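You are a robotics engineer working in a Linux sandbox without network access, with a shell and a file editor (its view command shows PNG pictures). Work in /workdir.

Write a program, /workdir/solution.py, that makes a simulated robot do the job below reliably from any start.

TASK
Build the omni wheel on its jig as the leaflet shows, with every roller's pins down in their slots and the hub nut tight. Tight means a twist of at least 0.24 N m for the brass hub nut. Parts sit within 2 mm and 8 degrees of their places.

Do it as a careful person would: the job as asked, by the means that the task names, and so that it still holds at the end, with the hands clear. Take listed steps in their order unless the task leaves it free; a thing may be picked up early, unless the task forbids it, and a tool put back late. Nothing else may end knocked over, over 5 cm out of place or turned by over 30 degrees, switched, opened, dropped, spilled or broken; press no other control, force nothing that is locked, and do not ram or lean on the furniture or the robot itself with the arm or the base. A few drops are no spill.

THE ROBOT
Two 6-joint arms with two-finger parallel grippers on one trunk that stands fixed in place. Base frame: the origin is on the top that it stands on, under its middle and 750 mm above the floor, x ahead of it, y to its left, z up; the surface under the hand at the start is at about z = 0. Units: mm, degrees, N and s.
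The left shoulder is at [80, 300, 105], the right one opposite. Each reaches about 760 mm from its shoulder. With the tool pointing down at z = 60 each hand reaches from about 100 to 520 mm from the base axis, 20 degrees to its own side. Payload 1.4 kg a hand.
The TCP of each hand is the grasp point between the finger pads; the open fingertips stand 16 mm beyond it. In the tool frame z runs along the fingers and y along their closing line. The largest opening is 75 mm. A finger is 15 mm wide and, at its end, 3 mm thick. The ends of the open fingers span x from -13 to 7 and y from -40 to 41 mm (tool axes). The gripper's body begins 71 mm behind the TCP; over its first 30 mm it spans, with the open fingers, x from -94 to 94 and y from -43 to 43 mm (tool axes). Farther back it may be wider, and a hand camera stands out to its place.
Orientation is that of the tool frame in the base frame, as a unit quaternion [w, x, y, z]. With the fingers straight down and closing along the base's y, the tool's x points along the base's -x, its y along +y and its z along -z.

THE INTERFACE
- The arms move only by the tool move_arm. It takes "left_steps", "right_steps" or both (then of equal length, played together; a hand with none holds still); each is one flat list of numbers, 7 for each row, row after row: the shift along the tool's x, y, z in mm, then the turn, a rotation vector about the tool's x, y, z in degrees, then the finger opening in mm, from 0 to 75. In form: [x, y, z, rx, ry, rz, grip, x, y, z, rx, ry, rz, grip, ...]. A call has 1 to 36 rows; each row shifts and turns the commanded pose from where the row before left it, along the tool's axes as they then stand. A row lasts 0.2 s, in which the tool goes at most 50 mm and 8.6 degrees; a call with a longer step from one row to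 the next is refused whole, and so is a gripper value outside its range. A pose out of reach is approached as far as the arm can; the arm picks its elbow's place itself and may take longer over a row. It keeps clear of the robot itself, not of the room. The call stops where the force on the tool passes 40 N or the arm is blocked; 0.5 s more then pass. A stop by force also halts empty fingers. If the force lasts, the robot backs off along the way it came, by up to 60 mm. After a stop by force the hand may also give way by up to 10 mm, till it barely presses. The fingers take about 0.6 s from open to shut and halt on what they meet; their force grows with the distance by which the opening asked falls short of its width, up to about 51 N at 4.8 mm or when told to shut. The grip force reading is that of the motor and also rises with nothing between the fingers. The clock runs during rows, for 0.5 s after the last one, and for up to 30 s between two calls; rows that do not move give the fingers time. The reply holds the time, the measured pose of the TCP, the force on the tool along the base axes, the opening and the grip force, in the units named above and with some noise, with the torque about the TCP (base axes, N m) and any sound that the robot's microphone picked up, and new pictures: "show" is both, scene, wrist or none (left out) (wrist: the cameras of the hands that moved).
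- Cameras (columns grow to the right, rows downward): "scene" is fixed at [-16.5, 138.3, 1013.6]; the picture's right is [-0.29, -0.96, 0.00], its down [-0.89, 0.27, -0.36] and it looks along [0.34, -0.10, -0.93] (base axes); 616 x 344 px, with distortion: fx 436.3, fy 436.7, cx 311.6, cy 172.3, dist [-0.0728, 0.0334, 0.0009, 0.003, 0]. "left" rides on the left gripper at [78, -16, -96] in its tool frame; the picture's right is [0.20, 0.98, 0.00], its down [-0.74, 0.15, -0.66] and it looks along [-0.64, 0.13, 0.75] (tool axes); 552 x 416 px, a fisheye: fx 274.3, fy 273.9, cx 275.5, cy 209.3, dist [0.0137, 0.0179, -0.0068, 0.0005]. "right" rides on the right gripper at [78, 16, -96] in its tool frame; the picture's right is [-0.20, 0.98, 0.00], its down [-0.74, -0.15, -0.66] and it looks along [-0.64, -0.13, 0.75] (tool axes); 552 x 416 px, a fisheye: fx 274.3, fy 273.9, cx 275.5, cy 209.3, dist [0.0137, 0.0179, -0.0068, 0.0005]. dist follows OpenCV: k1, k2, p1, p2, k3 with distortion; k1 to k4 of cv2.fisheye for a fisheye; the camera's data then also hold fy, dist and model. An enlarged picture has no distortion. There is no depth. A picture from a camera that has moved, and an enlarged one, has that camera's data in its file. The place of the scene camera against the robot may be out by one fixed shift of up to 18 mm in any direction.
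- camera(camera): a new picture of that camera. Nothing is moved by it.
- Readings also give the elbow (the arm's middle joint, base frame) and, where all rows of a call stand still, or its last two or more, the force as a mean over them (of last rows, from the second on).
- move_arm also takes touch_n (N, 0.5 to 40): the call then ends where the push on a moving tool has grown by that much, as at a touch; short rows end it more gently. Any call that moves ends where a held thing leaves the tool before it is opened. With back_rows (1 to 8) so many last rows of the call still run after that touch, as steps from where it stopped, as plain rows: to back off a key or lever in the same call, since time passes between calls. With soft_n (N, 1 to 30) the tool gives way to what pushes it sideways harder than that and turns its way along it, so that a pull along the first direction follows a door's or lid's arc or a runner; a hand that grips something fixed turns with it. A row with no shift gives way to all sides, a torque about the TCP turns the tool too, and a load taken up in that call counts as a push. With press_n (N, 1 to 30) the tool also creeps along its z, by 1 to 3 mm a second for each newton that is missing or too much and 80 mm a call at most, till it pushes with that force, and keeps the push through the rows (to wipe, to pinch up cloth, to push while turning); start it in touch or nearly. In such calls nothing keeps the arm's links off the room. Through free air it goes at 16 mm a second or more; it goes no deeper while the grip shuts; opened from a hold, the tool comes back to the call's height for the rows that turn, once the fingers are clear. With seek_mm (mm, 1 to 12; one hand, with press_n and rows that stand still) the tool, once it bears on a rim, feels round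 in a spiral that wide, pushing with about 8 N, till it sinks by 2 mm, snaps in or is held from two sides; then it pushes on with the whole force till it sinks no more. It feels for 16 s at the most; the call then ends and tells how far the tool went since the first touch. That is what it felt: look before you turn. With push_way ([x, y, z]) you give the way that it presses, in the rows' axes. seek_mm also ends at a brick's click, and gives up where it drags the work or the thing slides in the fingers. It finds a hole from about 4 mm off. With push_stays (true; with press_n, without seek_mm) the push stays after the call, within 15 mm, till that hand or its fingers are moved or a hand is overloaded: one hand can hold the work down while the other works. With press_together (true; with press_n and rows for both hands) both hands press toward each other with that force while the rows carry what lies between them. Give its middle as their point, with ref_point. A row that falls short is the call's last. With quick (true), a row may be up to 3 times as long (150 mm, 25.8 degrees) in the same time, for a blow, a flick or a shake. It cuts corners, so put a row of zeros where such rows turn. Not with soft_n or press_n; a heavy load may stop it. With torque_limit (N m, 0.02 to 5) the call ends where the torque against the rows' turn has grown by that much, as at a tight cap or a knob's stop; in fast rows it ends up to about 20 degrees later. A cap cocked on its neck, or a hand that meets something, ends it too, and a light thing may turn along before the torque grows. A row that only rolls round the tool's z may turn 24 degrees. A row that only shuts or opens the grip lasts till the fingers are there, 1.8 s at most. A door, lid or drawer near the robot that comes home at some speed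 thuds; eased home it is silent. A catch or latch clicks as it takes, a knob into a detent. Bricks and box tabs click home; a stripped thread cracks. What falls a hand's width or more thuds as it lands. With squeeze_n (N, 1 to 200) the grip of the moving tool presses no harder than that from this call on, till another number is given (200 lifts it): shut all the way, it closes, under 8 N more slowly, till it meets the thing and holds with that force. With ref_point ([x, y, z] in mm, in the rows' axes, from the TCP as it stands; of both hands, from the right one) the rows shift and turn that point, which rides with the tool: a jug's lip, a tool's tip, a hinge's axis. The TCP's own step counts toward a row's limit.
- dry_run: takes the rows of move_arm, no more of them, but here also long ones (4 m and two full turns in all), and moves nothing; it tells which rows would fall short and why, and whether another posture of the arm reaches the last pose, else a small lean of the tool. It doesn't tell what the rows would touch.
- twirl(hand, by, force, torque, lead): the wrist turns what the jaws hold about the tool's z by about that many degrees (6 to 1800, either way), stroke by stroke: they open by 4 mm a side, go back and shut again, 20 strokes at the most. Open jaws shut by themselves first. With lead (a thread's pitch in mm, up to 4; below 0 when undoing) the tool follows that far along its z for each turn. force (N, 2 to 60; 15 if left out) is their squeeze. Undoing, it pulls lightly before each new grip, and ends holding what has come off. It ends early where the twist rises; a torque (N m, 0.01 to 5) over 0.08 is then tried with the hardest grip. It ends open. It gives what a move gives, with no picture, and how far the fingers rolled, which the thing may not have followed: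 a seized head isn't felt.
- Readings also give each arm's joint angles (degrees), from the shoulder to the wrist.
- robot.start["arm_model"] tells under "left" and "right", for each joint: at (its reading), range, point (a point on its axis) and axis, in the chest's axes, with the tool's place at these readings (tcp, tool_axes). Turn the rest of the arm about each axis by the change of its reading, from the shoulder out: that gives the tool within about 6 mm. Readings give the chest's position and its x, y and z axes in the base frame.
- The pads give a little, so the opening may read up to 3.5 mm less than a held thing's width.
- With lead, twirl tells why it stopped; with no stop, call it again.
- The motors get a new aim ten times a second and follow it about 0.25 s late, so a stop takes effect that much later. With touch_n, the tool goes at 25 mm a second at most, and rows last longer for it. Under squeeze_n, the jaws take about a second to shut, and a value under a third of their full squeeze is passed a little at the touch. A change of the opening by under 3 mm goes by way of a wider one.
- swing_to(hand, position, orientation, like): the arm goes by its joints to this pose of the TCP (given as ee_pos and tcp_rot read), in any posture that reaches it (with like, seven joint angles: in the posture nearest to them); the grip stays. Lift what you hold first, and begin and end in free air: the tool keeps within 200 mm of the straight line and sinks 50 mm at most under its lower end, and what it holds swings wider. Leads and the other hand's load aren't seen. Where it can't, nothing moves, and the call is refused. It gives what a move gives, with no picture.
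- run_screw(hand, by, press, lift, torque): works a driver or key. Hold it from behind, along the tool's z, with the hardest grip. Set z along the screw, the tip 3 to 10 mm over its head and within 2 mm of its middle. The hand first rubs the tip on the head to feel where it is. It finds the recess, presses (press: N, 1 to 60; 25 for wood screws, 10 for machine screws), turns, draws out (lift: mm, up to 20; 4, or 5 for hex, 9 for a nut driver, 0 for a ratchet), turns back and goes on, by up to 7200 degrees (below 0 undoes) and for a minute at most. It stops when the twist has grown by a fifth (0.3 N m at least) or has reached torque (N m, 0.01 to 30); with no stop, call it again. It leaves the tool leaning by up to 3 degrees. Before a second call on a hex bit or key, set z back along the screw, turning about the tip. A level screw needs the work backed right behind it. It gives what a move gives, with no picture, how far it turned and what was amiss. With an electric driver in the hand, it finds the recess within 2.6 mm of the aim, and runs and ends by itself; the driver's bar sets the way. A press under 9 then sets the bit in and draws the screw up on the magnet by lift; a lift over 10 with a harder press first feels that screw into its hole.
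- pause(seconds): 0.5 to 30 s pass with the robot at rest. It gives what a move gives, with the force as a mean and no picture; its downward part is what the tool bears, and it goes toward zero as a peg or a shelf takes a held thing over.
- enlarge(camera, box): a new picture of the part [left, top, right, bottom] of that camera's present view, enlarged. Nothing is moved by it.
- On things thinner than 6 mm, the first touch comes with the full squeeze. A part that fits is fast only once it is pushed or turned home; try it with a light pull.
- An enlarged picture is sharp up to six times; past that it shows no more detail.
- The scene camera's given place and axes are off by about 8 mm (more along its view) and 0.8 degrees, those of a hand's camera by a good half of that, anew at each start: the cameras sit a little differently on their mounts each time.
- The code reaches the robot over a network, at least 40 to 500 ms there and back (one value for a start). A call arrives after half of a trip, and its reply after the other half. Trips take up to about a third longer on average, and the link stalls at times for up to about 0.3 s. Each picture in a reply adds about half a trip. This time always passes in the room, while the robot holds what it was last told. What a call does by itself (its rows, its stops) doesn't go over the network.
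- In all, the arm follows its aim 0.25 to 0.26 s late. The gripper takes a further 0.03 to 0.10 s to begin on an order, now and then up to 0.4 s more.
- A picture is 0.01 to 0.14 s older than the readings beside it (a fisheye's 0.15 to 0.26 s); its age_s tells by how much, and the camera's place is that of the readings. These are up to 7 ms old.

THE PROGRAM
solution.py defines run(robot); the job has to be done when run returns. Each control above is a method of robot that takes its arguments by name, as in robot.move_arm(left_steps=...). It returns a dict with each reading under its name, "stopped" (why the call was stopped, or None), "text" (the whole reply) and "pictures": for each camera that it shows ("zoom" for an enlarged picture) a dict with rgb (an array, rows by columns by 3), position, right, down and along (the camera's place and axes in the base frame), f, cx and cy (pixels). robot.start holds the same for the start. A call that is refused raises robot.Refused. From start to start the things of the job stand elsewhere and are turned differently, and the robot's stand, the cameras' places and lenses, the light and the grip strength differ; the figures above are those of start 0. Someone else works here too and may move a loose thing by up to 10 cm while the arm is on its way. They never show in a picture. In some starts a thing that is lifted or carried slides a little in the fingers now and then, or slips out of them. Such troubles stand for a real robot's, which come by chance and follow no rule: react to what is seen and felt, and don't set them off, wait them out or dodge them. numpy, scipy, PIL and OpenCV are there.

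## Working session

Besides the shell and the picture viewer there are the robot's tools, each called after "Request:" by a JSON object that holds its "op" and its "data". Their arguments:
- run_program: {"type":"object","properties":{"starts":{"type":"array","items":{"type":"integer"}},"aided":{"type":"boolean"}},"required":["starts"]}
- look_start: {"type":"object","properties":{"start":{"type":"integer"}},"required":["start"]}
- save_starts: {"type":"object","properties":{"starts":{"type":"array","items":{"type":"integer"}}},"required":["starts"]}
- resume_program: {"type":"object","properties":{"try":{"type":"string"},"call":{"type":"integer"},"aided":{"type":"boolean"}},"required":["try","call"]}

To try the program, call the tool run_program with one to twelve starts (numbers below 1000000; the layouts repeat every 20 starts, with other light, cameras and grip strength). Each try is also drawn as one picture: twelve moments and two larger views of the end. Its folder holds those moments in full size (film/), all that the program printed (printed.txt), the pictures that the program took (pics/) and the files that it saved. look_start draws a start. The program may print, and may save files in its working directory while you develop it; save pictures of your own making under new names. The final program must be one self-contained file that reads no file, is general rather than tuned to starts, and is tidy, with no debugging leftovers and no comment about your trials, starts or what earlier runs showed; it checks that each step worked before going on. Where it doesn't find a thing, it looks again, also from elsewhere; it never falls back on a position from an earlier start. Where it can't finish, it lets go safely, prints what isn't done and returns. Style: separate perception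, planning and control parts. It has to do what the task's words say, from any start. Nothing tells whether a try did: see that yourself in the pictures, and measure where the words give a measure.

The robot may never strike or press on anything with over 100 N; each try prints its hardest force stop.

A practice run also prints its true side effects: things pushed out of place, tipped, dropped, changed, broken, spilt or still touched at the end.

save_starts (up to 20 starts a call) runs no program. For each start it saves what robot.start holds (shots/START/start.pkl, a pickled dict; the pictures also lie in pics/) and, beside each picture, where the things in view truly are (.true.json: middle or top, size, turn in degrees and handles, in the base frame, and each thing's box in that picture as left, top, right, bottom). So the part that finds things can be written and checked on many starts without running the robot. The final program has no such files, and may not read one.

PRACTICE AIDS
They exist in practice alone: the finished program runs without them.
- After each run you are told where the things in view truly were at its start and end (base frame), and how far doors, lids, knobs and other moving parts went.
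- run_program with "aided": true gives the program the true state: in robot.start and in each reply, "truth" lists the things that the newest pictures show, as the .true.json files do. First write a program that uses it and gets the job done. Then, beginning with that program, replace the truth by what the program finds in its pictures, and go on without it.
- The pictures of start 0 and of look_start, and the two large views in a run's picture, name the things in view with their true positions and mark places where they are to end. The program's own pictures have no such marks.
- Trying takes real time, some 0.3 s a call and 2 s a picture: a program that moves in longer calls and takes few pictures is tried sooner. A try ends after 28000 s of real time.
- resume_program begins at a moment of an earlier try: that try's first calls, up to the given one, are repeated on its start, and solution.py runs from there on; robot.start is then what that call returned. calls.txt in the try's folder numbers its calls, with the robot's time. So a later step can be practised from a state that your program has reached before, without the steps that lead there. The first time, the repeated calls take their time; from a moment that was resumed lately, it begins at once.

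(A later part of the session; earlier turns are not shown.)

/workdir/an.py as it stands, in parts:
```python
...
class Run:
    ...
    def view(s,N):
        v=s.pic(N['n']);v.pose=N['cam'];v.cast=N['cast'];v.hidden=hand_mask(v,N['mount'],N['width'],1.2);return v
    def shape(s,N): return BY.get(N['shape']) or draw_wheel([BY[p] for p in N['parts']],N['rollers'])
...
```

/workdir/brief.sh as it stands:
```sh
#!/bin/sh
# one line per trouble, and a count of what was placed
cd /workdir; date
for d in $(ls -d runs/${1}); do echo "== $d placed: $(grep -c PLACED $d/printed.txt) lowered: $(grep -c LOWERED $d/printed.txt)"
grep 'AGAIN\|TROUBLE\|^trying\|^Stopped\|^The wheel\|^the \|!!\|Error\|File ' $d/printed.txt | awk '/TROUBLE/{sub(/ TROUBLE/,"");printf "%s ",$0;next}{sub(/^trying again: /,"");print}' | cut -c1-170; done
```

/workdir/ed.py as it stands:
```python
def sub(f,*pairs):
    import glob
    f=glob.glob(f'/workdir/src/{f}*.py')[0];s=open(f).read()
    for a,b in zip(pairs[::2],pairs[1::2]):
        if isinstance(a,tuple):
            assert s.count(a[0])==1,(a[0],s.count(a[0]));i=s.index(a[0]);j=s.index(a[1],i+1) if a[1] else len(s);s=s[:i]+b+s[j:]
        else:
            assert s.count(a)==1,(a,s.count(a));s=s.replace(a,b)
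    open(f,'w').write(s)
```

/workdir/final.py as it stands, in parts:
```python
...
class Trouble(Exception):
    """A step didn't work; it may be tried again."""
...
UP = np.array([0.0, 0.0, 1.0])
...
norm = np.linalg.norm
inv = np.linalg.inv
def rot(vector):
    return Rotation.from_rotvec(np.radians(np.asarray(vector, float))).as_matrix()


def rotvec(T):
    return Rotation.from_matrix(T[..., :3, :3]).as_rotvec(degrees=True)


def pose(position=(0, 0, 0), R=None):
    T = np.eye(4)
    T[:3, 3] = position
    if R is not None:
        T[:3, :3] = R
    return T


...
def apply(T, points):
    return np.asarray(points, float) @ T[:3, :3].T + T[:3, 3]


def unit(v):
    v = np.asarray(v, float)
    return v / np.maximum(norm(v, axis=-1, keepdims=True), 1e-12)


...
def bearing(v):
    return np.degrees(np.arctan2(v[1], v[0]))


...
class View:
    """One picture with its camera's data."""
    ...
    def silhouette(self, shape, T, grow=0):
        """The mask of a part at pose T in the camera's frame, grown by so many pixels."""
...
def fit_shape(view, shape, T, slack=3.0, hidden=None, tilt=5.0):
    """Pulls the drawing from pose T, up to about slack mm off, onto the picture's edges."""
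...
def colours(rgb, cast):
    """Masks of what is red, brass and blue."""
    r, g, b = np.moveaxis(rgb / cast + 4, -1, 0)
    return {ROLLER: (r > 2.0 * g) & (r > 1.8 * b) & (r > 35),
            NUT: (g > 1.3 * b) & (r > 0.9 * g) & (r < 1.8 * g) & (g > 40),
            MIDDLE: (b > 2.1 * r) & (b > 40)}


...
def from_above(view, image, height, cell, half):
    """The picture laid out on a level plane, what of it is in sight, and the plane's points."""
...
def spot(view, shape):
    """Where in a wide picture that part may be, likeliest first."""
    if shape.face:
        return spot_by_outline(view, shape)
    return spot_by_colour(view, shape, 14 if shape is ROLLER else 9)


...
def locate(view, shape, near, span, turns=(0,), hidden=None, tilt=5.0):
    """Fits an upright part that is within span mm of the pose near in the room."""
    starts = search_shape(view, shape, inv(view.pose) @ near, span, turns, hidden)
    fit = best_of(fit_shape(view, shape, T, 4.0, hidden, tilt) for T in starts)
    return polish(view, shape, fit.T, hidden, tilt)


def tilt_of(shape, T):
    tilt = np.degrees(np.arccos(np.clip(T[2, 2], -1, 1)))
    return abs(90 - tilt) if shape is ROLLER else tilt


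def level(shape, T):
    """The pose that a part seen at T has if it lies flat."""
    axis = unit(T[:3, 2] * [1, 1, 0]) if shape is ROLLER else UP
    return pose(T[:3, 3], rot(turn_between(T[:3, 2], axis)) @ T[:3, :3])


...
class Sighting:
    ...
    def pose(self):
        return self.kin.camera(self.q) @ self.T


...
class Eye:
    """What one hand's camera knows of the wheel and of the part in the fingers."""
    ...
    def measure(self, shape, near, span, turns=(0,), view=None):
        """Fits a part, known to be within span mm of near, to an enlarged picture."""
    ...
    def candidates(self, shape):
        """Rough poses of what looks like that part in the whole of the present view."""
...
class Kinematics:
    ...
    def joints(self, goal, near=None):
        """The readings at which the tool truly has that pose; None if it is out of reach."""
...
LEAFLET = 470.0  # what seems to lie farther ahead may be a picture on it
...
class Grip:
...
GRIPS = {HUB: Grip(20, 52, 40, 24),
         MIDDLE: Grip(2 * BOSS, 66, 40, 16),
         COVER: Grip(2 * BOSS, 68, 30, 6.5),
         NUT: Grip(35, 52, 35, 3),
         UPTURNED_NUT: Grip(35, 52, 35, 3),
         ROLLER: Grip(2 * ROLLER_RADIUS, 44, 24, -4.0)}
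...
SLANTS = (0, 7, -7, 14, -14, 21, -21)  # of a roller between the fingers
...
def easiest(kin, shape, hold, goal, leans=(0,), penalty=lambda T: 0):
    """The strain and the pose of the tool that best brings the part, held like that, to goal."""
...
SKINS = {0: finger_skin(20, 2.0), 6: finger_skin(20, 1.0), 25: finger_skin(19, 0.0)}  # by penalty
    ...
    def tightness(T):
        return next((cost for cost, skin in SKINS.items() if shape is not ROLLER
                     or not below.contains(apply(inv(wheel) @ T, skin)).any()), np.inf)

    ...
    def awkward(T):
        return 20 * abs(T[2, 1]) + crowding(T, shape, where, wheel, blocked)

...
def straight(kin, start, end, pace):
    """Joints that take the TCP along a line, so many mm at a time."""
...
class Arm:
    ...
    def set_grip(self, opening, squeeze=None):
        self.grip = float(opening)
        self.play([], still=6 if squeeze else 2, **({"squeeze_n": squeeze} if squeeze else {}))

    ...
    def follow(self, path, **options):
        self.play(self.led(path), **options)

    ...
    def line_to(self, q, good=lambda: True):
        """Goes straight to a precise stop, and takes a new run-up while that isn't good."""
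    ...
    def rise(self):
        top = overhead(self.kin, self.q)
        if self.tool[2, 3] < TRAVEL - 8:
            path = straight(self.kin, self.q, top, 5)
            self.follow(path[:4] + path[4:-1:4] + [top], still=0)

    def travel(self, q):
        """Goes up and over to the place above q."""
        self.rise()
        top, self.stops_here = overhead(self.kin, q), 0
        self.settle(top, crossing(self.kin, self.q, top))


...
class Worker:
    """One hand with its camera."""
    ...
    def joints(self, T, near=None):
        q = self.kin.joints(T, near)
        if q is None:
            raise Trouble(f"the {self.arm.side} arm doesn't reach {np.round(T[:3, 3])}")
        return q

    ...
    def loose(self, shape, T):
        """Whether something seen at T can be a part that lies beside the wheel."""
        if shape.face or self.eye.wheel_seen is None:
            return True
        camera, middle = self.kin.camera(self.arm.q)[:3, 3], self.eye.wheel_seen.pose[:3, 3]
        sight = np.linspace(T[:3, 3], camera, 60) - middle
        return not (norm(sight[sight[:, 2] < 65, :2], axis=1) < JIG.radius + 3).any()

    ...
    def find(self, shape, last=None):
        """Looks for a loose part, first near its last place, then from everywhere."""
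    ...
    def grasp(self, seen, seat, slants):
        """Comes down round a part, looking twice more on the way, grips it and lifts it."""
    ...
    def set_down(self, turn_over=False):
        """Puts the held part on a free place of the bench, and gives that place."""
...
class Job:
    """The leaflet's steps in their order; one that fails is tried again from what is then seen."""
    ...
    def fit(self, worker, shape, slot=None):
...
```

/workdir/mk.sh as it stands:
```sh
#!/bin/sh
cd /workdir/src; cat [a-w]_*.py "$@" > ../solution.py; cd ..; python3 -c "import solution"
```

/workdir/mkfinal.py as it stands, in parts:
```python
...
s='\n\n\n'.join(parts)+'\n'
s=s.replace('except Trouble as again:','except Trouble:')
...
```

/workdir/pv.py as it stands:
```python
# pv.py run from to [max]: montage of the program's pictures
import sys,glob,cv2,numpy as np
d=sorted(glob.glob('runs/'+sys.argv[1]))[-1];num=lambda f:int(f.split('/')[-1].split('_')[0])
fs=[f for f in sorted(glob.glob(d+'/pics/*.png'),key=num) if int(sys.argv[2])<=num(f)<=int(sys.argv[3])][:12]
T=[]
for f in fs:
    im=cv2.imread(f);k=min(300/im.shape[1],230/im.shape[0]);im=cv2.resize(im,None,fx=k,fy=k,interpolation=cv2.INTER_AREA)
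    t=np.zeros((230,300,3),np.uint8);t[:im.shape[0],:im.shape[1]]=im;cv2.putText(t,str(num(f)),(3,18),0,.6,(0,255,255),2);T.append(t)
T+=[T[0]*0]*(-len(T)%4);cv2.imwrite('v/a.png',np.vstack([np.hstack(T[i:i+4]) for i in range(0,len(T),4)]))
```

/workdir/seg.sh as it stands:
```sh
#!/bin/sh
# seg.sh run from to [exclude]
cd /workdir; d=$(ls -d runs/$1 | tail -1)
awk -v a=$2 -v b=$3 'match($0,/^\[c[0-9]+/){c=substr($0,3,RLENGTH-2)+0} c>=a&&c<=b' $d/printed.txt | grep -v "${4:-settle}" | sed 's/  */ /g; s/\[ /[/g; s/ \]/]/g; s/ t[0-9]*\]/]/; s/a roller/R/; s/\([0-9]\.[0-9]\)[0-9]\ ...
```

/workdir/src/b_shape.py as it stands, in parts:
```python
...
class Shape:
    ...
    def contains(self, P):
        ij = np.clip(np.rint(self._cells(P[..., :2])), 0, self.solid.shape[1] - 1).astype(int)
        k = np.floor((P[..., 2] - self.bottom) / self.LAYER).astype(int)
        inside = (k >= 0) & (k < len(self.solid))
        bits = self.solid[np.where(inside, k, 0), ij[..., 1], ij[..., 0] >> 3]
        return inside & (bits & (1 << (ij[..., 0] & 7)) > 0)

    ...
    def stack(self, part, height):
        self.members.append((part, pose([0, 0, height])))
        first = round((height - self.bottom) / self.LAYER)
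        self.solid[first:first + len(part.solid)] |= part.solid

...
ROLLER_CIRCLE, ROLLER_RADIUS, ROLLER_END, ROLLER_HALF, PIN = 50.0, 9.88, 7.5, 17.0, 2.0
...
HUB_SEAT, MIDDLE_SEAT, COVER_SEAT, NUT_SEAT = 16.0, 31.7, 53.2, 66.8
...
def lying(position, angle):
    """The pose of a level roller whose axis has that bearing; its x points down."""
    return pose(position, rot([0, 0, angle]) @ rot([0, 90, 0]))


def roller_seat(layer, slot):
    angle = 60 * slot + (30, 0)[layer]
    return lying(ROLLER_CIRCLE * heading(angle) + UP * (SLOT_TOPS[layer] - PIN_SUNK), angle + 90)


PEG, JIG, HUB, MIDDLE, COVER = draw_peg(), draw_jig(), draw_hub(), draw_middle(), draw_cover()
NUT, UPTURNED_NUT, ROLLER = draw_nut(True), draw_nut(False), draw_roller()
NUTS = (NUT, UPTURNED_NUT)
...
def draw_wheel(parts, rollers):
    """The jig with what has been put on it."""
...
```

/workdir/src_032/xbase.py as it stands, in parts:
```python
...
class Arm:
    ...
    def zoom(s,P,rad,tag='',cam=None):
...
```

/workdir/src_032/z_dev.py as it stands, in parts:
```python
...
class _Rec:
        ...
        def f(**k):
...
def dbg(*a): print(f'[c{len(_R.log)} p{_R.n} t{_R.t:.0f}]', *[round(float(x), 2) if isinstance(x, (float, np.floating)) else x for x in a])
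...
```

View /workdir/v/a.png

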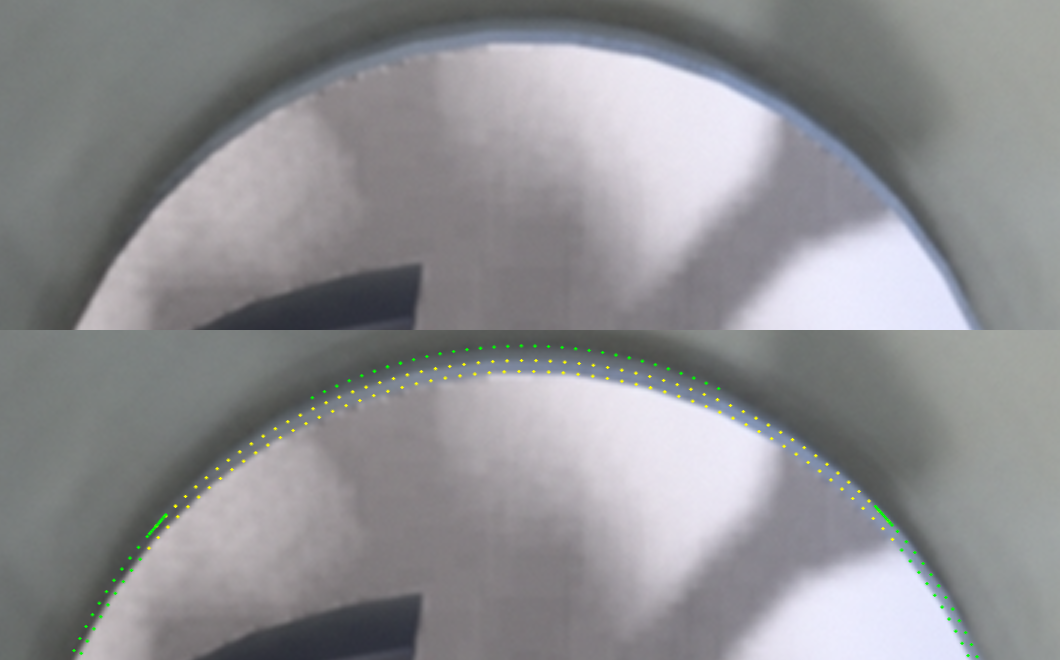

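```bash
cd /workdir && grep "see the jig 0\.[0-5]" runs/0[23]*/printed.txt | sed 's/  */ /g; s/runs.//; s/.printed.txt//; s/ d \[.*//' | cut -c1-100 | tail -12; for s in 77 69; do ls runs/035_start$s/pics/*.png | sed 's/.*\///; s/.png//; s/_zoom//; s/_left/L/; s/_right/R/' | sort -n | awk '/[LR]/{printf "(%d) %s",n,$0;n=0;next}{n++}END{print "("n")"}'; done
```

```text
031_start31:[c29 p12 t77] see the jig 0.32 107.72 [564.98 -89.62 -2.35]
031_start36:[c27 p11 t72] see the jig 0.22 96.11 [ 622.01 -122.81 -15.38]
031_start37:[c31 p13 t85] see the jig 0.58 134.94 [166.27 69.99 -1.47]
(0) 000L(0) 000R(1) 002L(0) 005R(2) 020L(4) 034L(0) 037L(6) 050L(14) 115R(9) 156R(8) 196R(7) 223R(5) 242R(8) 277R(8) 306R(7) 342L(8) 376R(5) 399R(6) 422R(9) 459R(8) 492R(1) 497R(10) 525R(2) 529R(9) 558R(7) 582R(7) 609L(0) 611L(7) 638L(0) 640L(5) 679L(7)
(0) 000L(0) 000R(1) 002L(0) 005R(2) 020L(4) 034L(6) 047L(13) 109R(8) 146R(9) 188R(7) 213R(7) 238R(8) 272R(4) 281R(8) 314L(7) 342R(7) 373R(8) 411R(2) 415R(9) 446R(3) 451R(2) 456R(7) 481R(7) 505R(10) 551L(14) 602L(1) 605L(5) 641L(7)
```

```bash
cd /workdir && python3 pv.py 035_start69 551 590 && cp v/a.png v/b.png && python3 pv.py 035_start77 492 530
```

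```text
(no output)
```

View /workdir/v/a.png

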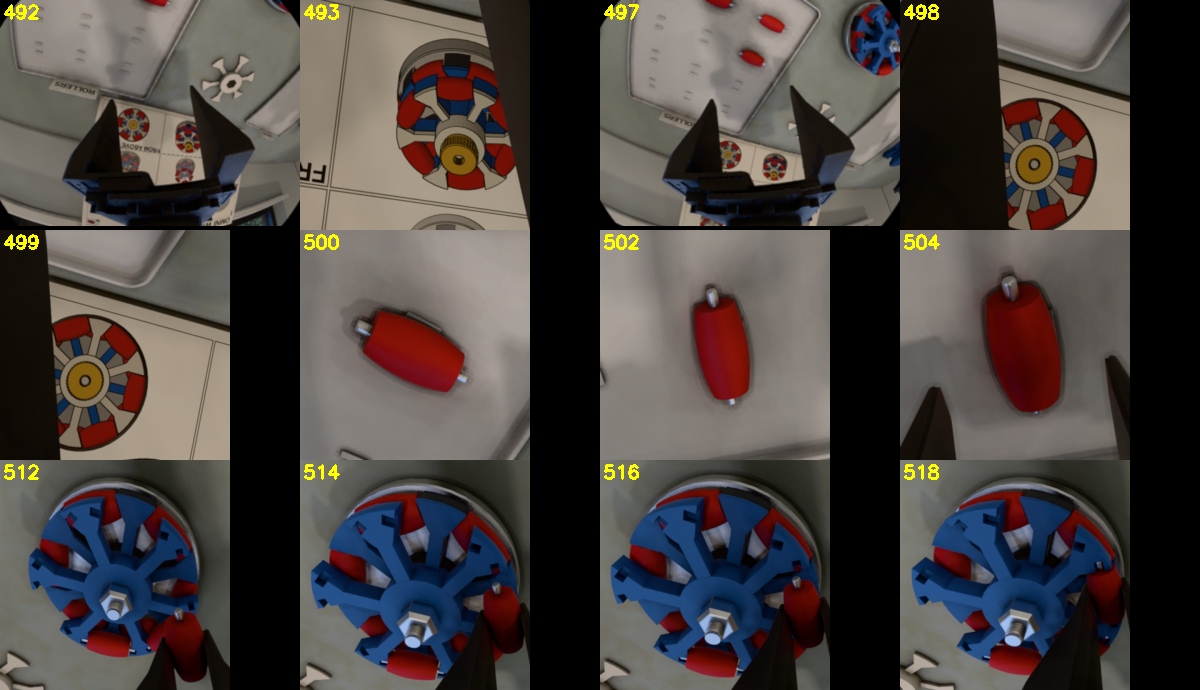

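View /workdir/v/b.png

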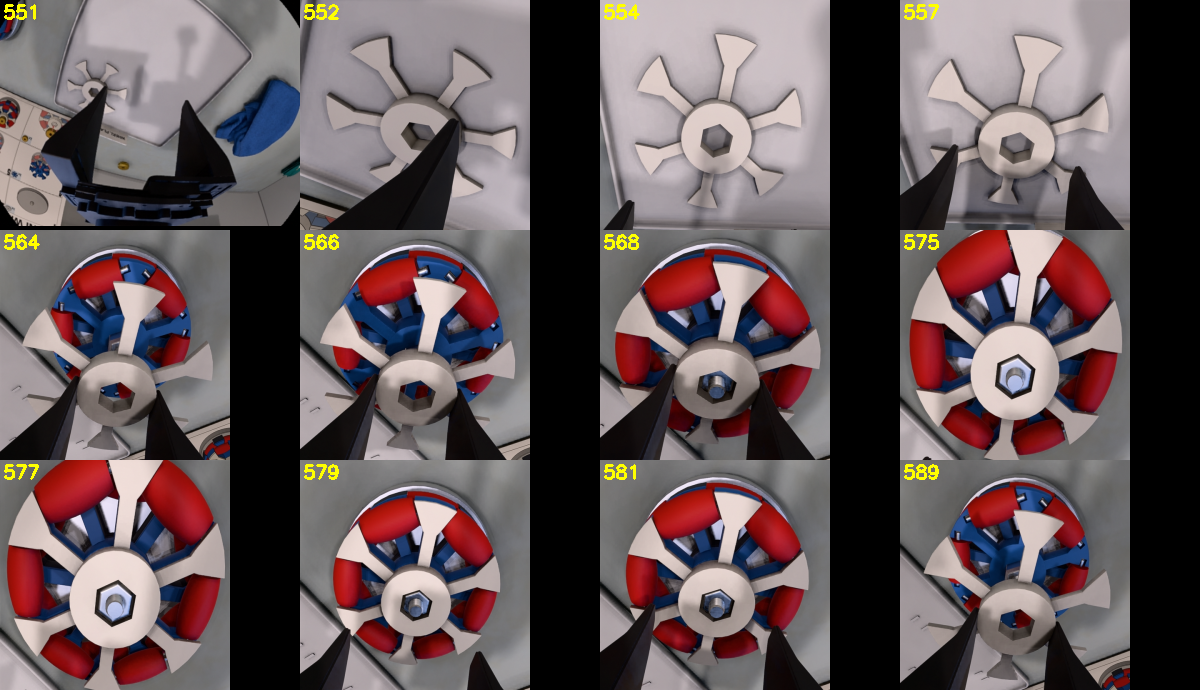

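```bash
cd /workdir && python3 pv.py 035_start77 376 421
```

```text
(no output)
```

View /workdir/v/a.png

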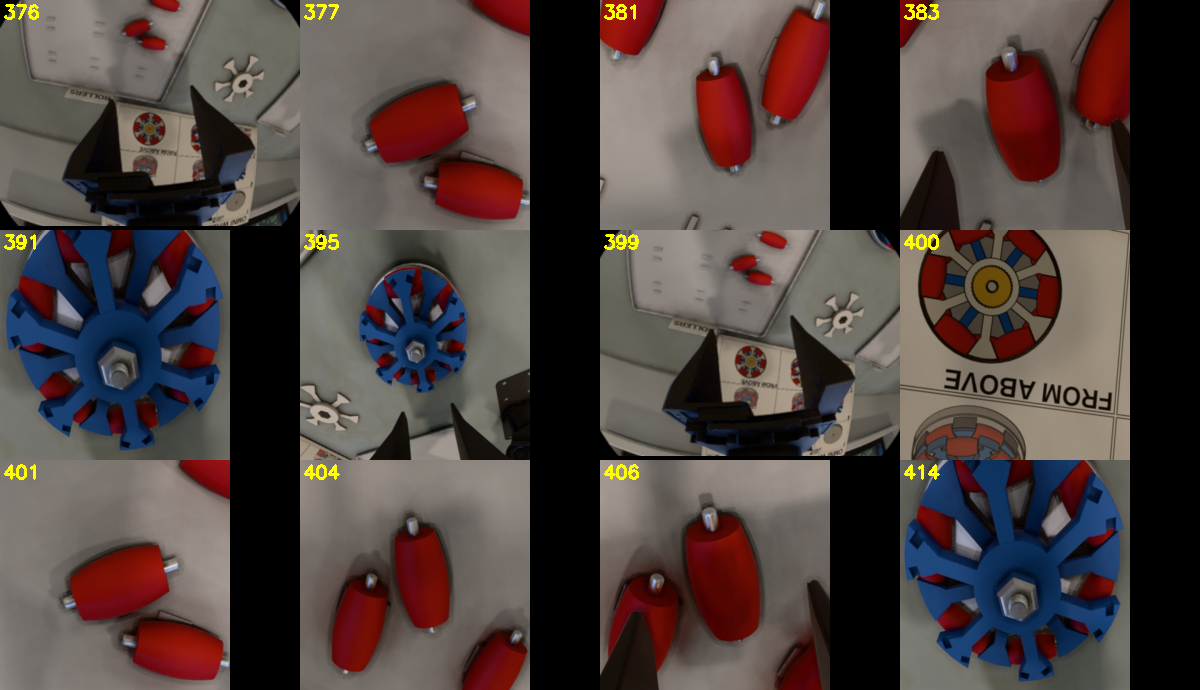

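```bash
cd /workdir && for p in "grey hub" "blue middle" "white cover" "brass"; do echo "$p"; grep -h "PLACED the $p" runs/02[78]*/printed.txt runs/03[01]*/printed.txt | sed 's/.*\[ *\([^]]*\)\] */\1 /' | awk '{printf "%.1f/%.1f/%.1f ", sqrt($1*$1+$2*$2),$3,$4}END{print ""}'; done; cat > t17.py <<'E'
from an import *
import json
def load(n):
    p=json.load(open(f'runs/035_start69/pics/{n}_zoom.json'));p['rgb']=cv2.imread(f'runs/035_start69/pics/{n}_zoom.png')[...,::-1];return View(p)
R=[(l,k) for l in (0,1) for k in range(6)];W=draw_wheel([HUB,MIDDLE,COVER],R)
ns=sorted(int(f.split('/')[-1][:3]) for f in glob.glob('runs/035_start69/pics/*zoom.png'))
for n in (575,577,[k for k in ns if k<602][-1]):
    v=load(n);f=locate(v,COVER,pose([271,62,COVER_SEAT]),30,np.arange(0,60,4));g=fit_shape(v,W,f.T@pose([0,0,-COVER_SEAT]),2)
    print(n,round(f.support,2),(v.pose@f.T)[:3,3].round(1),round(tilt_of(COVER,v.pose@f.T),1),round(g.support,2),(inv(g.T)@f.T)[:3,3].round(1),v.pose[:3,3])
E
python3 t17.py
```

```text
grey hub
1.0/0.7/0.4 0.6/0.2/0.1 0.1/0.8/0.2 0.3/0.1/0.2 0.7/0.5/0.5 1.5/0.7/0.5 0.7/0.4/0.3 0.5/0.1/0.2 0.7/0.8/0.3 0.6/0.4/0.4 1.3/1.0/0.4 0.2/0.7/0.1 0.4/0.9/0.3 0.4/0.9/0.4 0.9/0.7/0.5 0.4/0.7/0.4 0.6/0.8/0.3 0.8/0.8/0.4 0.3/0.7/0.3 0.4/0.7/0.4 0.5/0.9/0.3 0.9/0.5/0.5 
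blue middle
0.9/0.4/1.4 0.3/-0.9/0.6 0.4/0.0/0.4 0.6/0.1/0.9 0.2/1.5/2.5 1.3/-0.5/1.1 0.7/0.1/0.9 0.4/0.2/0.7 0.7/0.5/0.6 0.2/0.5/0.6 0.7/-0.0/0.6 0.3/0.3/1.0 1.1/-0.4/1.7 1.3/3.4/0.7 1.1/3.4/0.7 0.8/0.7/0.9 0.5/0.8/0.8 0.8/-0.2/1.4 0.6/-0.3/0.6 0.6/0.6/0.5 0.5/0.3/0.3 0.9/-0.5/2.0 
white cover
0.3/1.3/0.4 0.3/-0.1/0.7 0.1/1.0/0.5 0.7/0.8/0.6 0.6/1.1/1.2 0.6/0.3/1.3 0.4/0.1/0.6 0.5/1.3/0.2 0.7/0.6/1.0 0.2/0.2/0.3 0.2/1.2/1.1 0.1/0.9/0.3 0.7/-0.0/0.2 0.5/0.9/1.2 0.4/0.6/0.9 0.8/0.7/1.2 0.2/0.6/0.8 0.9/-1.8/0.8 0.1/0.5/0.3 0.4/0.8/0.8 
brass
0.1/0.4/0.7 0.2/-0.0/0.4 0.3/0.1/0.7 0.2/0.2/0.1 0.4/1.2/0.3 0.3/0.8/0.4 0.4/0.1/0.4 0.4/-0.2/0.4 0.2/0.0/0.5 0.1/0.9/0.5 0.1/0.3/0.4 0.1/0.3/0.5 0.1/-0.3/0.5 0.1/0.1/0.3 0.1/-0.4/0.6 0.1/0.4/0.6 0.1/0.5/0.5 0.2/-0.1/0.5 
575 0.93 [272.1  67.4  55.4] 3.0 0.57 [-0.   0.  53.3] [222.7  87.5 232. ]
577 0.93 [272.1  67.5  55.5] 2.9 0.57 [ 0.   0.  53.3] [224.9  87.2 232.1]
600 0.91 [271.9  67.7  53.1] 3.3 0.79 [-0.   0.2 53.9] [223.1  86.8 231.9]
```

```bash
cd /workdir && cp -r src src_035 && cat > e3.py <<'E'
from ed import sub
sub('d_s',
('def spot_by_colour','def spot(view'),
'''def rollers_in(patch, grid, step=6):
    """Rough poses of rollers in a patch that several make together, with cells of 1 mm."""
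    cells = np.stack(np.meshgrid(*[np.arange(-26, 27)] * 2), -1)
    scores, poses = [], []
    for angle in range(0, 180, step):
        outside = (abs(cells @ rot([0, 0, angle])[:2, :2]) - [ROLLER_HALF, 9]).max(-1)
        stamp = np.select([outside < 0, outside < 4], [1.0, -0.5])
        _, score, _, (x, y) = cv2.minMaxLoc(cv2.filter2D(np.float32(patch), -1, stamp))
        scores.append(score)
        poses.append(lying(grid[y, x], angle))
    likeliest = np.max([np.roll(scores, k) for k in range(-4, 5)], axis=0) == scores
    return [T for T, keep in zip(poses, likeliest) if keep]


def spot_by_colour(view, shape, height, known=()):
    """Rough poses of the rollers, or the nut, that the coloured patches would be at that height."""
    rgb = view.rgb.copy()
    for T in known:
        rgb[view.silhouette(shape, inv(view.pose) @ T, view.f[0] / 80) > 0] = 0
    top, shown, grid = from_above(view, rgb, height, 1.0, 330)
    mask = np.uint8(colours(top, view.cast)[shape] & shown)
    mask = cv2.morphologyEx(mask, cv2.MORPH_OPEN, np.ones((4, 4)))
    count, labels, boxes, _ = cv2.connectedComponentsWithStats(mask)
    found = []
    for k in range(1, count):
        area = boxes[k, cv2.CC_STAT_AREA]
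        if (250 if shape is ROLLER else 450) < area < 2600:
            points = grid[labels == k]
            middle = points.mean(0)
            if shape is ROLLER:
                long_axis = np.linalg.eigh(np.cov(points[:, :2].T))[1][:, 1]
                found.append(lying(middle, bearing(long_axis)))
                if area * unit(view.pose[:3, 3] - middle)[2] > 850:
                    found += rollers_in(labels == k, grid)
            else:
                found.append(pose(middle - UP * shape.top / 2))
    return sorted(found, key=lambda T: norm(T[:3, 3] - view.pose[:3, 3]))


''',
('def convincing','def recognise'),
'''def convincing(shape, fit):
    """Whether an enlarged picture bears a fit out.
    The jig's foot and many edges of the full wheel may lie in the dark."""
    least = 0.45 if shape is JIG else 0.5 if fit.score > 600 else 0.6
    return fit.support >= least and fit.score >= (165 if shape in NUTS else 50)


''')
sub('f_',
'''def plan_place(kin, shape, hold, wheel, seat):
''','''def likeness(T, failed):
    """The cost of a pose of the tool that is much like one of those that have failed."""
    return sum(max(0, 60 - 1.3 * norm(rotvec(inv(other) @ T)))
               for other in failed if norm((other - T)[:2, 3]) < 30)


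def plan_place(kin, shape, hold, wheel, seat, failed=()):
''',
'''    def tightness(T):
        return next((cost for cost, skin in SKINS.items() if shape is not ROLLER
                     or not below.contains(apply(inv(wheel) @ T, skin)).any()), np.inf)

    cost, tool = easiest(kin, shape, hold, wheel @ seat, np.arange(-21, 22, 3), tightness)
''','''    def awkward(T):
        if shape is not ROLLER:
            return likeness(T, failed) / 4
        return next((cost for cost, skin in SKINS.items()
                     if not below.contains(apply(inv(wheel) @ T, skin)).any()), np.inf)

    cost, tool = easiest(kin, shape, hold, wheel @ seat, np.arange(-21, 22, 3), awkward)
''',
('    return cost + sum(max(0, 60 - 1.3','def plan_grasp'),'    return cost + likeness(T, blocked)\n\n\n',
'''def beside(wheel, T):
''','''def plan_opening(shape, tool, cramped):
    """How far the fingers open for a grasp; the lower one of a leaning hand clears the bench."""
    opening = GRIPS[shape].opening
    if shape is ROLLER:
        return 31 if cramped else opening - 32 * abs(tool[2, 1])
    return opening


def beside(wheel, T):
''')
sub('i_',
('        opening = grip.opening\n','        arm.rise()\n        arm.grip = opening'),
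'''        was_blocked = any(norm((T - tool)[:2, 3]) < 45 for T in arm.blocked)
        opening = plan_opening(shape, tool, on_wheel or was_blocked)
''',
'''        for near in found[:4]:
''','''            found.sort(key=lambda T: T[0, 3] > LEAFLET)
        for near in found[:4]:
''',
'def put_in(self, seat):','def put_in(self, seat, failed=()):',
'plan_place(self.kin, shape, eye.hold, eye.wheel_seen.pose, seat)[1]','plan_place(self.kin, shape, eye.hold, eye.wheel_seen.pose, seat, failed)[1]',
'''                raise
            self.put_in(seat)
''','''                raise
            self.put_in(seat, [self.arm.tool] if shape.face else [])  # a plate, from another side
''')
E
python3 e3.py; cat > src/x12.py <<'E'
# dev: fails the hub's first go; lays two rollers side by side, then takes them
_put=Worker.put_in;_once=[1]
def _p(w,seat,failed=()):
    if _once[0] and w.robot_start%2:
        _once[0]=0;w.arm.travel(w.joints(plan_place(w.kin,HUB,w.eye.hold,w.eye.wheel_seen.pose,seat)[1]));dbg('!! yaw',bearing(w.arm.tool[:3,0]));raise Trouble('forced')
    _put(w,seat,failed)
    if failed: dbg('!! yaw',bearing(w.arm.tool[:3,0]))
Worker.put_in=_p
def _b(s):
    s.left.robot_start=s.right.robot_start=1
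    s.fit(s.left,HUB);w=s.right;arm=w.arm;s.fit(w,ROLLER,(0,0))
    a=w.find(ROLLER,s.last_places[ROLLER]);T=level(ROLLER,a.pose)
    others=[O for O in w.eye.candidates(ROLLER) if 40<norm((O-T)[:2,3]) and O[0,3]<460 and w.loose(ROLLER,O)]
    B=level(ROLLER,w.eye.measure(ROLLER,min(others,key=lambda O:norm(O[:2,3]-[360,-170])),8).pose)
    side=np.cross(UP,B[:3,2]);w.grasp(a,roller_seat(0,1),SLANTS)
    s.vacated[ROLLER]=lying(B[:3,3]+side*36,bearing(B[:3,2]));op=GRIPS[ROLLER].opening;GRIPS[ROLLER].opening=24;w.set_down();GRIPS[ROLLER].opening=op
    tool=arm.tool;arm.rise();arm.set_grip(0)
    P=lambda d:w.joints(pose((B[:3,3]+side*d)*[1,1,0]+UP*(B[2,3]+12),tool[:3,:3]),arm.q)
    arm.line_to(P(58));arm.follow(straight(w.kin,arm.q,P(36),1.5));arm.rise();dbg('!! PUSHED',B[:3,3])
    cand=Eye.candidates;Eye.candidates=lambda e,sh:[O for O in cand(e,sh) if sh is not ROLLER or norm(O[:2,3]-(B[:3,3]+10*side)[:2])<42]
    Job.TRIES=5
    for k in (2,4): s.last_places[ROLLER]=B[:3,3];s.fit(w,ROLLER,(0,k))
Job.build=_b
E
python3 mkfinal.py; ./mk.sh x12.py z_dev.py
```

```text
ONCE SWAY
2181 lines
```

Request:
{"op": "run_program", "data": {"starts": [68,77,61,54], "aided": true}}

```text
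start 68: the program ran to its end; ended at 562 s after 243 calls; force stops 0; side effects: none; picture: runs/036_start68/film.png
truly, at the start (base frame, mm): steel wheel jig middle [168.0, 156.0, 13.0], turned -83.0 degrees; grey hub plate middle [259.0, 367.0, 34.0], turned -93.0 degrees; blue middle plate middle [317.0, 496.0, 15.0], turned -79.0 degrees; white cover plate middle [401.0, 364.0, 11.0], turned -103.0 degrees; red roller middle [259.0, -48.0, 14.0], turned 177.0 degrees; red roller middle [255.0, -130.0, 14.0], turned 177.0 degrees; red roller middle [251.0, -212.0, 14.0], turned 177.0 degrees; red roller middle [321.0, -51.0, 14.0], turned 177.0 degrees; red roller middle [317.0, -133.0, 14.0], turned 177.0 degrees; red roller middle [313.0, -215.0, 14.0], turned 177.0 degrees; red roller middle [383.0, -54.0, 14.0], turned 177.0 degrees; red roller middle [379.0, -136.0, 14.0], turned 177.0 degrees; red roller middle [375.0, -218.0, 14.0], turned 177.0 degrees; red roller middle [445.0, -57.0, 14.0], turned 177.0 degrees; red roller middle [441.0, -139.0, 14.0], turned 177.0 degrees; red roller middle [437.0, -221.0, 14.0], turned 177.0 degrees
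truly, at the end (base frame, mm): steel wheel jig middle [168.0, 156.0, 13.0], turned -83.0 degrees; grey hub plate middle [168.0, 156.0, 46.0], turned -84.0 degrees; blue middle plate middle [317.0, 496.0, 15.0], turned -79.0 degrees; white cover plate middle [401.0, 364.0, 11.0], turned -103.0 degrees; red roller middle [244.0, -130.0, 14.0], turned -3.0 degrees; red roller middle [240.0, -212.0, 14.0], turned -3.0 degrees; red roller middle [312.0, -51.0, 14.0], turned -70.0 degrees; red roller middle [308.0, -132.0, 14.0], turned 174.0 degrees; red roller middle [303.0, -215.0, 14.0], turned -69.0 degrees; red roller middle [374.0, -54.0, 14.0], turned 177.0 degrees; red roller middle [119.0, 150.0, 29.0], turned 94.0 degrees; red roller middle [197.0, 115.0, 29.0], turned 126.0 degrees; red roller middle [434.0, -57.0, 14.0], turned -3.0 degrees; red roller middle [431.0, -139.0, 14.0], turned -69.0 degrees; red roller middle [188.0, 201.0, 29.0], turned 76.0 degrees; brass hub nut middle [634.0, 416.0, 7.0], turned 11.0 degrees

start 77: the program ran to its end; ended at 599 s after 243 calls; force stops 0; side effects: none; picture: runs/036_start77/film.png
truly, at the start (base frame, mm): steel wheel jig middle [178.0, 70.0, 13.0], turned 42.0 degrees; grey hub plate middle [273.0, 339.0, 34.0], turned -93.0 degrees; blue middle plate middle [331.0, 468.0, 15.0], turned -79.0 degrees; white cover plate middle [405.0, 104.0, 7.0], turned 96.0 degrees; red roller middle [267.0, -93.0, 14.0], turned -180.0 degrees; red roller middle [267.0, -175.0, 14.0], turned -180.0 degrees; red roller middle [267.0, -257.0, 14.0], turned 180.0 degrees; red roller middle [329.0, -93.0, 14.0], turned -180.0 degrees; red roller middle [329.0, -175.0, 14.0], turned -180.0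 degrees; red roller middle [329.0, -257.0, 14.0], turned -180.0 degrees; red roller middle [391.0, -93.0, 14.0], turned -180.0 degrees; red roller middle [391.0, -175.0, 14.0], turned -180.0 degrees; red roller middle [391.0, -257.0, 14.0], turned -180.0 degrees; red roller middle [453.0, -93.0, 14.0], turned -180.0 degrees; red roller middle [453.0, -175.0, 14.0], turned -180.0 degrees; red roller middle [453.0, -257.0, 14.0], turned -180.0 degrees
truly, at the end (base frame, mm): steel wheel jig middle [178.0, 70.0, 13.0], turned 42.0 degrees; grey hub plate middle [178.0, 70.0, 46.0], turned 161.0 degrees; blue middle plate middle [331.0, 468.0, 15.0], turned -79.0 degrees; white cover plate middle [405.0, 104.0, 7.0], turned 96.0 degrees; red roller middle [249.0, -91.0, 14.0], turned 0.0 degrees; red roller middle [250.0, -173.0, 14.0], turned -67.0 degrees; red roller middle [249.0, -255.0, 14.0], turned -1.0 degrees; red roller middle [312.0, -91.0, 14.0], turned -67.0 degrees; red roller middle [312.0, -172.0, 14.0], turned 179.0 degrees; red roller middle [310.0, -255.0, 14.0], turned 0.0 degrees; red roller middle [374.0, -92.0, 14.0], turned -67.0 degrees; red roller middle [129.0, 60.0, 29.0], turned -169.0 degrees; red roller middle [210.0, 32.0, 29.0], turned 47.0 degrees; red roller middle [436.0, -92.0, 14.0], turned -67.0 degrees; red roller middle [434.0, -174.0, 14.0], turned 0.0 degrees; red roller middle [194.0, 117.0, 29.0], turned 129.0 degrees

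start 61: the program ran to its end; ended at 773 s after 327 calls; force stops 0; side effects: none; picture: runs/036_start61/film.png
truly, at the start (base frame, mm): steel wheel jig middle [372.0, 83.0, 13.0], turned 132.0 degrees; grey hub plate middle [230.0, 356.0, 34.0], turned -107.0 degrees; blue middle plate middle [317.0, 467.0, 15.0], turned -93.0 degrees; white cover plate middle [367.0, 319.0, 11.0], turned -117.0 degrees; red roller middle [263.0, -87.0, 14.0], turned -179.0 degrees; red roller middle [264.0, -169.0, 14.0], turned -179.0 degrees; red roller middle [265.0, -251.0, 14.0], turned -179.0 degrees; red roller middle [325.0, -86.0, 14.0], turned -179.0 degrees; red roller middle [326.0, -168.0, 14.0], turned -179.0 degrees; red roller middle [327.0, -250.0, 14.0], turned -179.0 degrees; red roller middle [387.0, -86.0, 14.0], turned -179.0 degrees; red roller middle [388.0, -168.0, 14.0], turned -179.0 degrees; red roller middle [389.0, -250.0, 14.0], turned -179.0 degrees; red roller middle [449.0, -85.0, 14.0], turned -179.0 degrees; red roller middle [450.0, -167.0, 14.0], turned -179.0 degrees; red roller middle [451.0, -249.0, 14.0], turned -179.0 degrees
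truly, at the end (base frame, mm): steel wheel jig middle [372.0, 83.0, 13.0], turned 132.0 degrees; grey hub plate middle [372.0, 83.0, 46.0], turned 72.0 degrees; blue middle plate middle [287.0, 469.0, 15.0], turned -92.0 degrees; white cover plate middle [367.0, 319.0, 11.0], turned -117.0 degrees; red roller middle [249.0, -86.0, 14.0], turned 0.0 degrees; red roller middle [250.0, -167.0, 14.0], turned -179.0 degrees; red roller middle [251.0, -250.0, 14.0], turned 1.0 degrees; red roller middle [312.0, -85.0, 14.0], turned 0.0 degrees; red roller middle [353.0, -171.0, 14.0], turned -1.0 degrees; red roller middle [313.0, -249.0, 14.0], turned 179.0 degrees; red roller middle [374.0, -85.0, 14.0], turned 1.0 degrees; red roller middle [374.0, -167.0, 14.0], turned 1.0 degrees; red roller middle [284.0, -169.0, 14.0], turned 3.0 degrees; red roller middle [435.0, -84.0, 14.0], turned 0.0 degrees; red roller middle [436.0, -166.0, 14.0], turned 0.0 degrees; red roller middle [410.0, 117.0, 29.0], turned 42.0 degrees

start 54: the program ran to its end; ended at 628 s after 281 calls; force stops 0; side effects: none; picture: runs/036_start54/film.png
truly, at the start (base frame, mm): steel wheel jig middle [424.0, 46.0, 13.0], turned -97.0 degrees; grey hub plate middle [283.0, 261.0, 34.0], turned -90.0 degrees; blue middle plate middle [335.0, 393.0, 15.0], turned -76.0 degrees; white cover plate middle [425.0, 265.0, 11.0], turned -100.0 degrees; red roller middle [252.0, -134.0, 14.0], turned -177.0 degrees; red roller middle [257.0, -215.0, 14.0], turned -177.0 degrees; red roller middle [261.0, -297.0, 14.0], turned -177.0 degrees; red roller middle [314.0, -130.0, 14.0], turned -177.0 degrees; red roller middle [318.0, -212.0, 14.0], turned -177.0 degrees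; red roller middle [323.0, -294.0, 14.0], turned -177.0 degrees; red roller middle [376.0, -127.0, 14.0], turned -177.0 degrees; red roller middle [380.0, -209.0, 14.0], turned -177.0 degrees; red roller middle [385.0, -291.0, 14.0], turned -177.0 degrees; red roller middle [438.0, -123.0, 14.0], turned -177.0 degrees; red roller middle [442.0, -205.0, 14.0], turned -177.0 degrees; red roller middle [447.0, -287.0, 14.0], turned -177.0 degrees
truly, at the end (base frame, mm): steel wheel jig middle [424.0, 46.0, 13.0], turned -97.0 degrees; grey hub plate middle [424.0, 46.0, 46.0], turned 144.0 degrees; blue middle plate middle [335.0, 393.0, 15.0], turned -76.0 degrees; white cover plate middle [425.0, 265.0, 11.0], turned -100.0 degrees; red roller middle [248.0, -217.0, 14.0], turned -173.0 degrees; red roller middle [252.0, -299.0, 14.0], turned 3.0 degrees; red roller middle [304.0, -132.0, 14.0], turned 3.0 degrees; red roller middle [309.0, -213.0, 14.0], turned -177.0 degrees; red roller middle [315.0, -295.0, 14.0], turned -175.0 degrees; red roller middle [367.0, -128.0, 14.0], turned 4.0 degrees; red roller middle [374.0, 51.0, 29.0], turned -6.0 degrees; red roller middle [444.0, 0.0, 29.0], turned -65.0 degrees; red roller middle [428.0, -125.0, 14.0], turned 3.0 degrees; red roller middle [433.0, -207.0, 14.0], turned 3.0 degrees; red roller middle [453.0, 87.0, 29.0], turned 125.0 degrees; brass hub nut middle [410.0, 157.0, 7.0], turned 86.0 degrees
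```

```bash
cd /workdir && ./brief.sh '036*'; grep -h "see the jig" runs/036_start68/printed.txt | awk '{printf "%s ",$7}'; cat > t18.py <<'E'
from an import *
for s in (54,61,68,77):
    r=Run(f'036*t{s}');c=int([l for l in open(r.d+'/printed.txt') if 'PUSHED' in l][0].split()[0][2:])
    t=[x['truth'] for _,_,x in r.log[c:] if isinstance(x,dict) and x['pictures']][0]
    P=np.array([o['middle'] for o in t if o['name']=='red roller']);D=norm(P[:,None]-P,axis=2)+np.eye(len(P))*999;print(s,D.min(),P[D.min(1).argmin()])
E
python3 t18.py
```

```text
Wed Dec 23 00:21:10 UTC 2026
== runs/036_start54 placed: 4 lowered: 8
[c51 p20 t123] !! yaw 53.27
[c51 p20 t123] AGAIN forced
[c64 p24 t147] !! yaw 53.42
[c161 p47 t370] !! PUSHED [ 383.81 -207.2    14.29]
[c227 p63 t509] something is in the way of the right hand
The wheel is built and its nut is tight.
== runs/036_start61 placed: 2 lowered: 2
[c54 p20 t136] !! yaw 162.77
[c54 p20 t136] AGAIN forced
[c67 p24 t170] !! yaw 102.47
[c171 p46 t414] !! PUSHED [ 340.   -169.28   14.57]
[c190 p50 t474] the fingers didn't close on a roller
[c220 p56 t551] the fingers didn't close on a roller
[c240 p62 t599] something is in the way of the right hand
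[c276 p68 t674] something is in the way of the left hand
   !! 321 move_arm ['stopped in row 2 (left hand): the held thing left the tool; the commanded pose is now the measured one']
[c323 p74 t759] the left arm stopped: stopped in row 2 (left hand): the held thing left the tool; the commanded pose is now the measured one
Stopped: gave up on a roller. Not done: the blue middle plate, the white cover plate, the brass hub nut, 11 of the rollers.
== runs/036_start68 placed: 4 lowered: 5
[c52 p23 t134] !! yaw 65.88
[c52 p23 t134] AGAIN forced
[c62 p27 t159] !! yaw -174.24
[c148 p48 t368] !! PUSHED [ 364.06 -131.16   15.11]
The wheel is built and its nut is tight.
== runs/036_start77 placed: 4 lowered: 5
[c49 p21 t126] !! yaw 131.32
[c49 p21 t126] AGAIN forced
[c58 p25 t147] !! yaw 72.13
[c151 p48 t362] !! PUSHED [ 384.5  -171.59   13.13]
[c194 p62 t477] something is in the way of the right hand
The wheel is built and its nut is tight.
0.75 0.75 0.75 0.74 0.65 0.66 0.66 0.68 Traceback (most recent call last):
  File "/workdir/t18.py", line 5, in <module>
    P=np.array([o['middle'] for o in t if o['name']=='red roller']);D=norm(P[:,None]-P,axis=2)+np.eye(len(P))*999;print(s,D.min(),P[D.min(1).argmin()])
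                ~^^^^^^^^^^
KeyError: 'middle'
```

```bash
cd /workdir && ./seg.sh '036*t61' 171 325 'settle\|wheel' | cut -c1-130 | head -40; python3 an.py '036*t61' 48 50 54 56 60 62 66 68 72 74 r73 r59
```

```text
[c171 p46] !! PUSHED [340. -169.2 14.5]
[c174 p48] see R 0.8 147.7 [318.4 -169.5 14.2] d [0.2 -0.8 0.2] tilt 0.2 yaw 91.52
[c176 p49] see R 0.8 178.1 [318.0 -168.4 14.8] d [-0.4 1.1 0.5] tilt 0.0 yaw 91.65
[c178 p50] see R 0.8 175.1 [318.7 -168.6 14.7] d [0.7 -0.2 -0.0] tilt 0.1 yaw 91.58
[c187 p50] gripped 37.4 24.4 [0.4 0. 11.7]
[c190 p50] TROUBLE
trying again: the fingers didn't close on R
[c195 p51] see R 0.5 68.0 [333.8 92.7 27.7] d [-5.4 -5.9 -1.9] tilt 2.0 yaw -110.41
[c195 p51] see R 0.4 63.3 [337.9 101.4 25.1] d [-1.3 2.7 -14.6] tilt 3.2 yaw -119.89
[c204 p54] see R 0.8 148.8 [310.2 -169.1 14.3] d [-0.5 -0.5 0.3] tilt 0.1 yaw 91.26
[c206 p55] see R 0.8 181.4 [309.5 -168.5 14.7] d [-0.6 0.6 0.3] tilt 0.0 yaw 91.28
[c208 p56] see R 0.8 176.5 [310.1 -168.6 14.7] d [0.5 -0.1 -0.0] tilt 0.2 yaw 91.26
[c217 p56] gripped 37.5 23.6 [0.4 0. 11.0]
[c220 p56] TROUBLE
trying again: the fingers didn't close on R
[c225 p57] see R 0.5 64.6 [334.1 92.9 28.5] d [-4.1 -5.9 -0.0] tilt 1.4 yaw -110.18
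[c225 p57] see R 0.4 71.8 [333.3 91.7 32.8] d [-5.0 -7.2 -5.7] tilt 5.5 yaw -112.89
[c234 p60] see R 0.8 147.7 [323.3 -169.6 14.3] d [-0.4 -0.5 0.3] tilt 0.4 yaw 90.8
[c236 p61] see R 0.8 184.2 [322.7 -168.9 14.5] d [-0.6 0.6 0.2] tilt 0.0 yaw 90.89
[c238 p62] see R 0.8 179.0 [323.4 -168.8 14.7] d [0.7 0.0 0.1] tilt 0.2 yaw 90.82
[c240 p62] TROUBLE
trying again: something is in the way of the right hand
[c247 p63] see R 0.3 28.4 [329.0 100.2 20.2] d [5.9 -1.8 -8.4] tilt 0.1 yaw -106.78
[c247 p63] see R 0.2 18.8 [324.7 100.0 39.1] d [1.6 -2.1 0.4] tilt 0.1 yaw -105.48
[c256 p66] see R 0.9 192.1 [290.7 -165.4 16.4] d [0.4 -0.8 2.4] tilt 0.5 yaw 90.54
[c260 p67] see R 0.8 175.7 [289.2 -166.3 16.2] d [-1.5 -0.8 -0.2] tilt 0.6 yaw 90.37
[c264 p68] see R 0.9 177.1 [289.3 -165.5 16.5] d [0.0 0.7 0.3] tilt 0.4 yaw 90.39
[c276 p68] TROUBLE
trying again: something is in the way of the left hand
[c281 p69] see R 0.3 27.5 [327.2 100.8 21.5] d [3.7 -1.3 -7.1] tilt 1.9 yaw -106.49
[c281 p69] see R 0.2 16.9 [324.8 99.7 38.4] d [1.3 -2.4 -0.2] tilt 0.6 yaw -105.95
[c290 p72] see R 0.9 197.7 [309.9 -166.2 16.4] d [-1.3 1.5 2.4] tilt 0.3 yaw 92.65
[c294 p73] see R 0.9 198.4 [310.0 -168.3 16.5] d [0.0 -2.0 0.1] tilt 0.6 yaw 92.56
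[c298 p74] see R 0.9 182.1 [309.7 -167.4 16.9] d [-0.3 0.8 0.3] tilt 0.4 yaw 92.63
 !! 321 move_arm ['stopped in row 2 (left hand): the held thing left the tool; the commanded pose is now the measured one']
[c323 p74] TROUBLE
trying again: the left arm stopped: stopped in row 2 (left hand): the held thing left the tool; the commanded pose is now the meas
Stopped: gave up on R. Not done: the blue middle plate, the white cover plate, the brass hub nut, 11 of the rollers.
```

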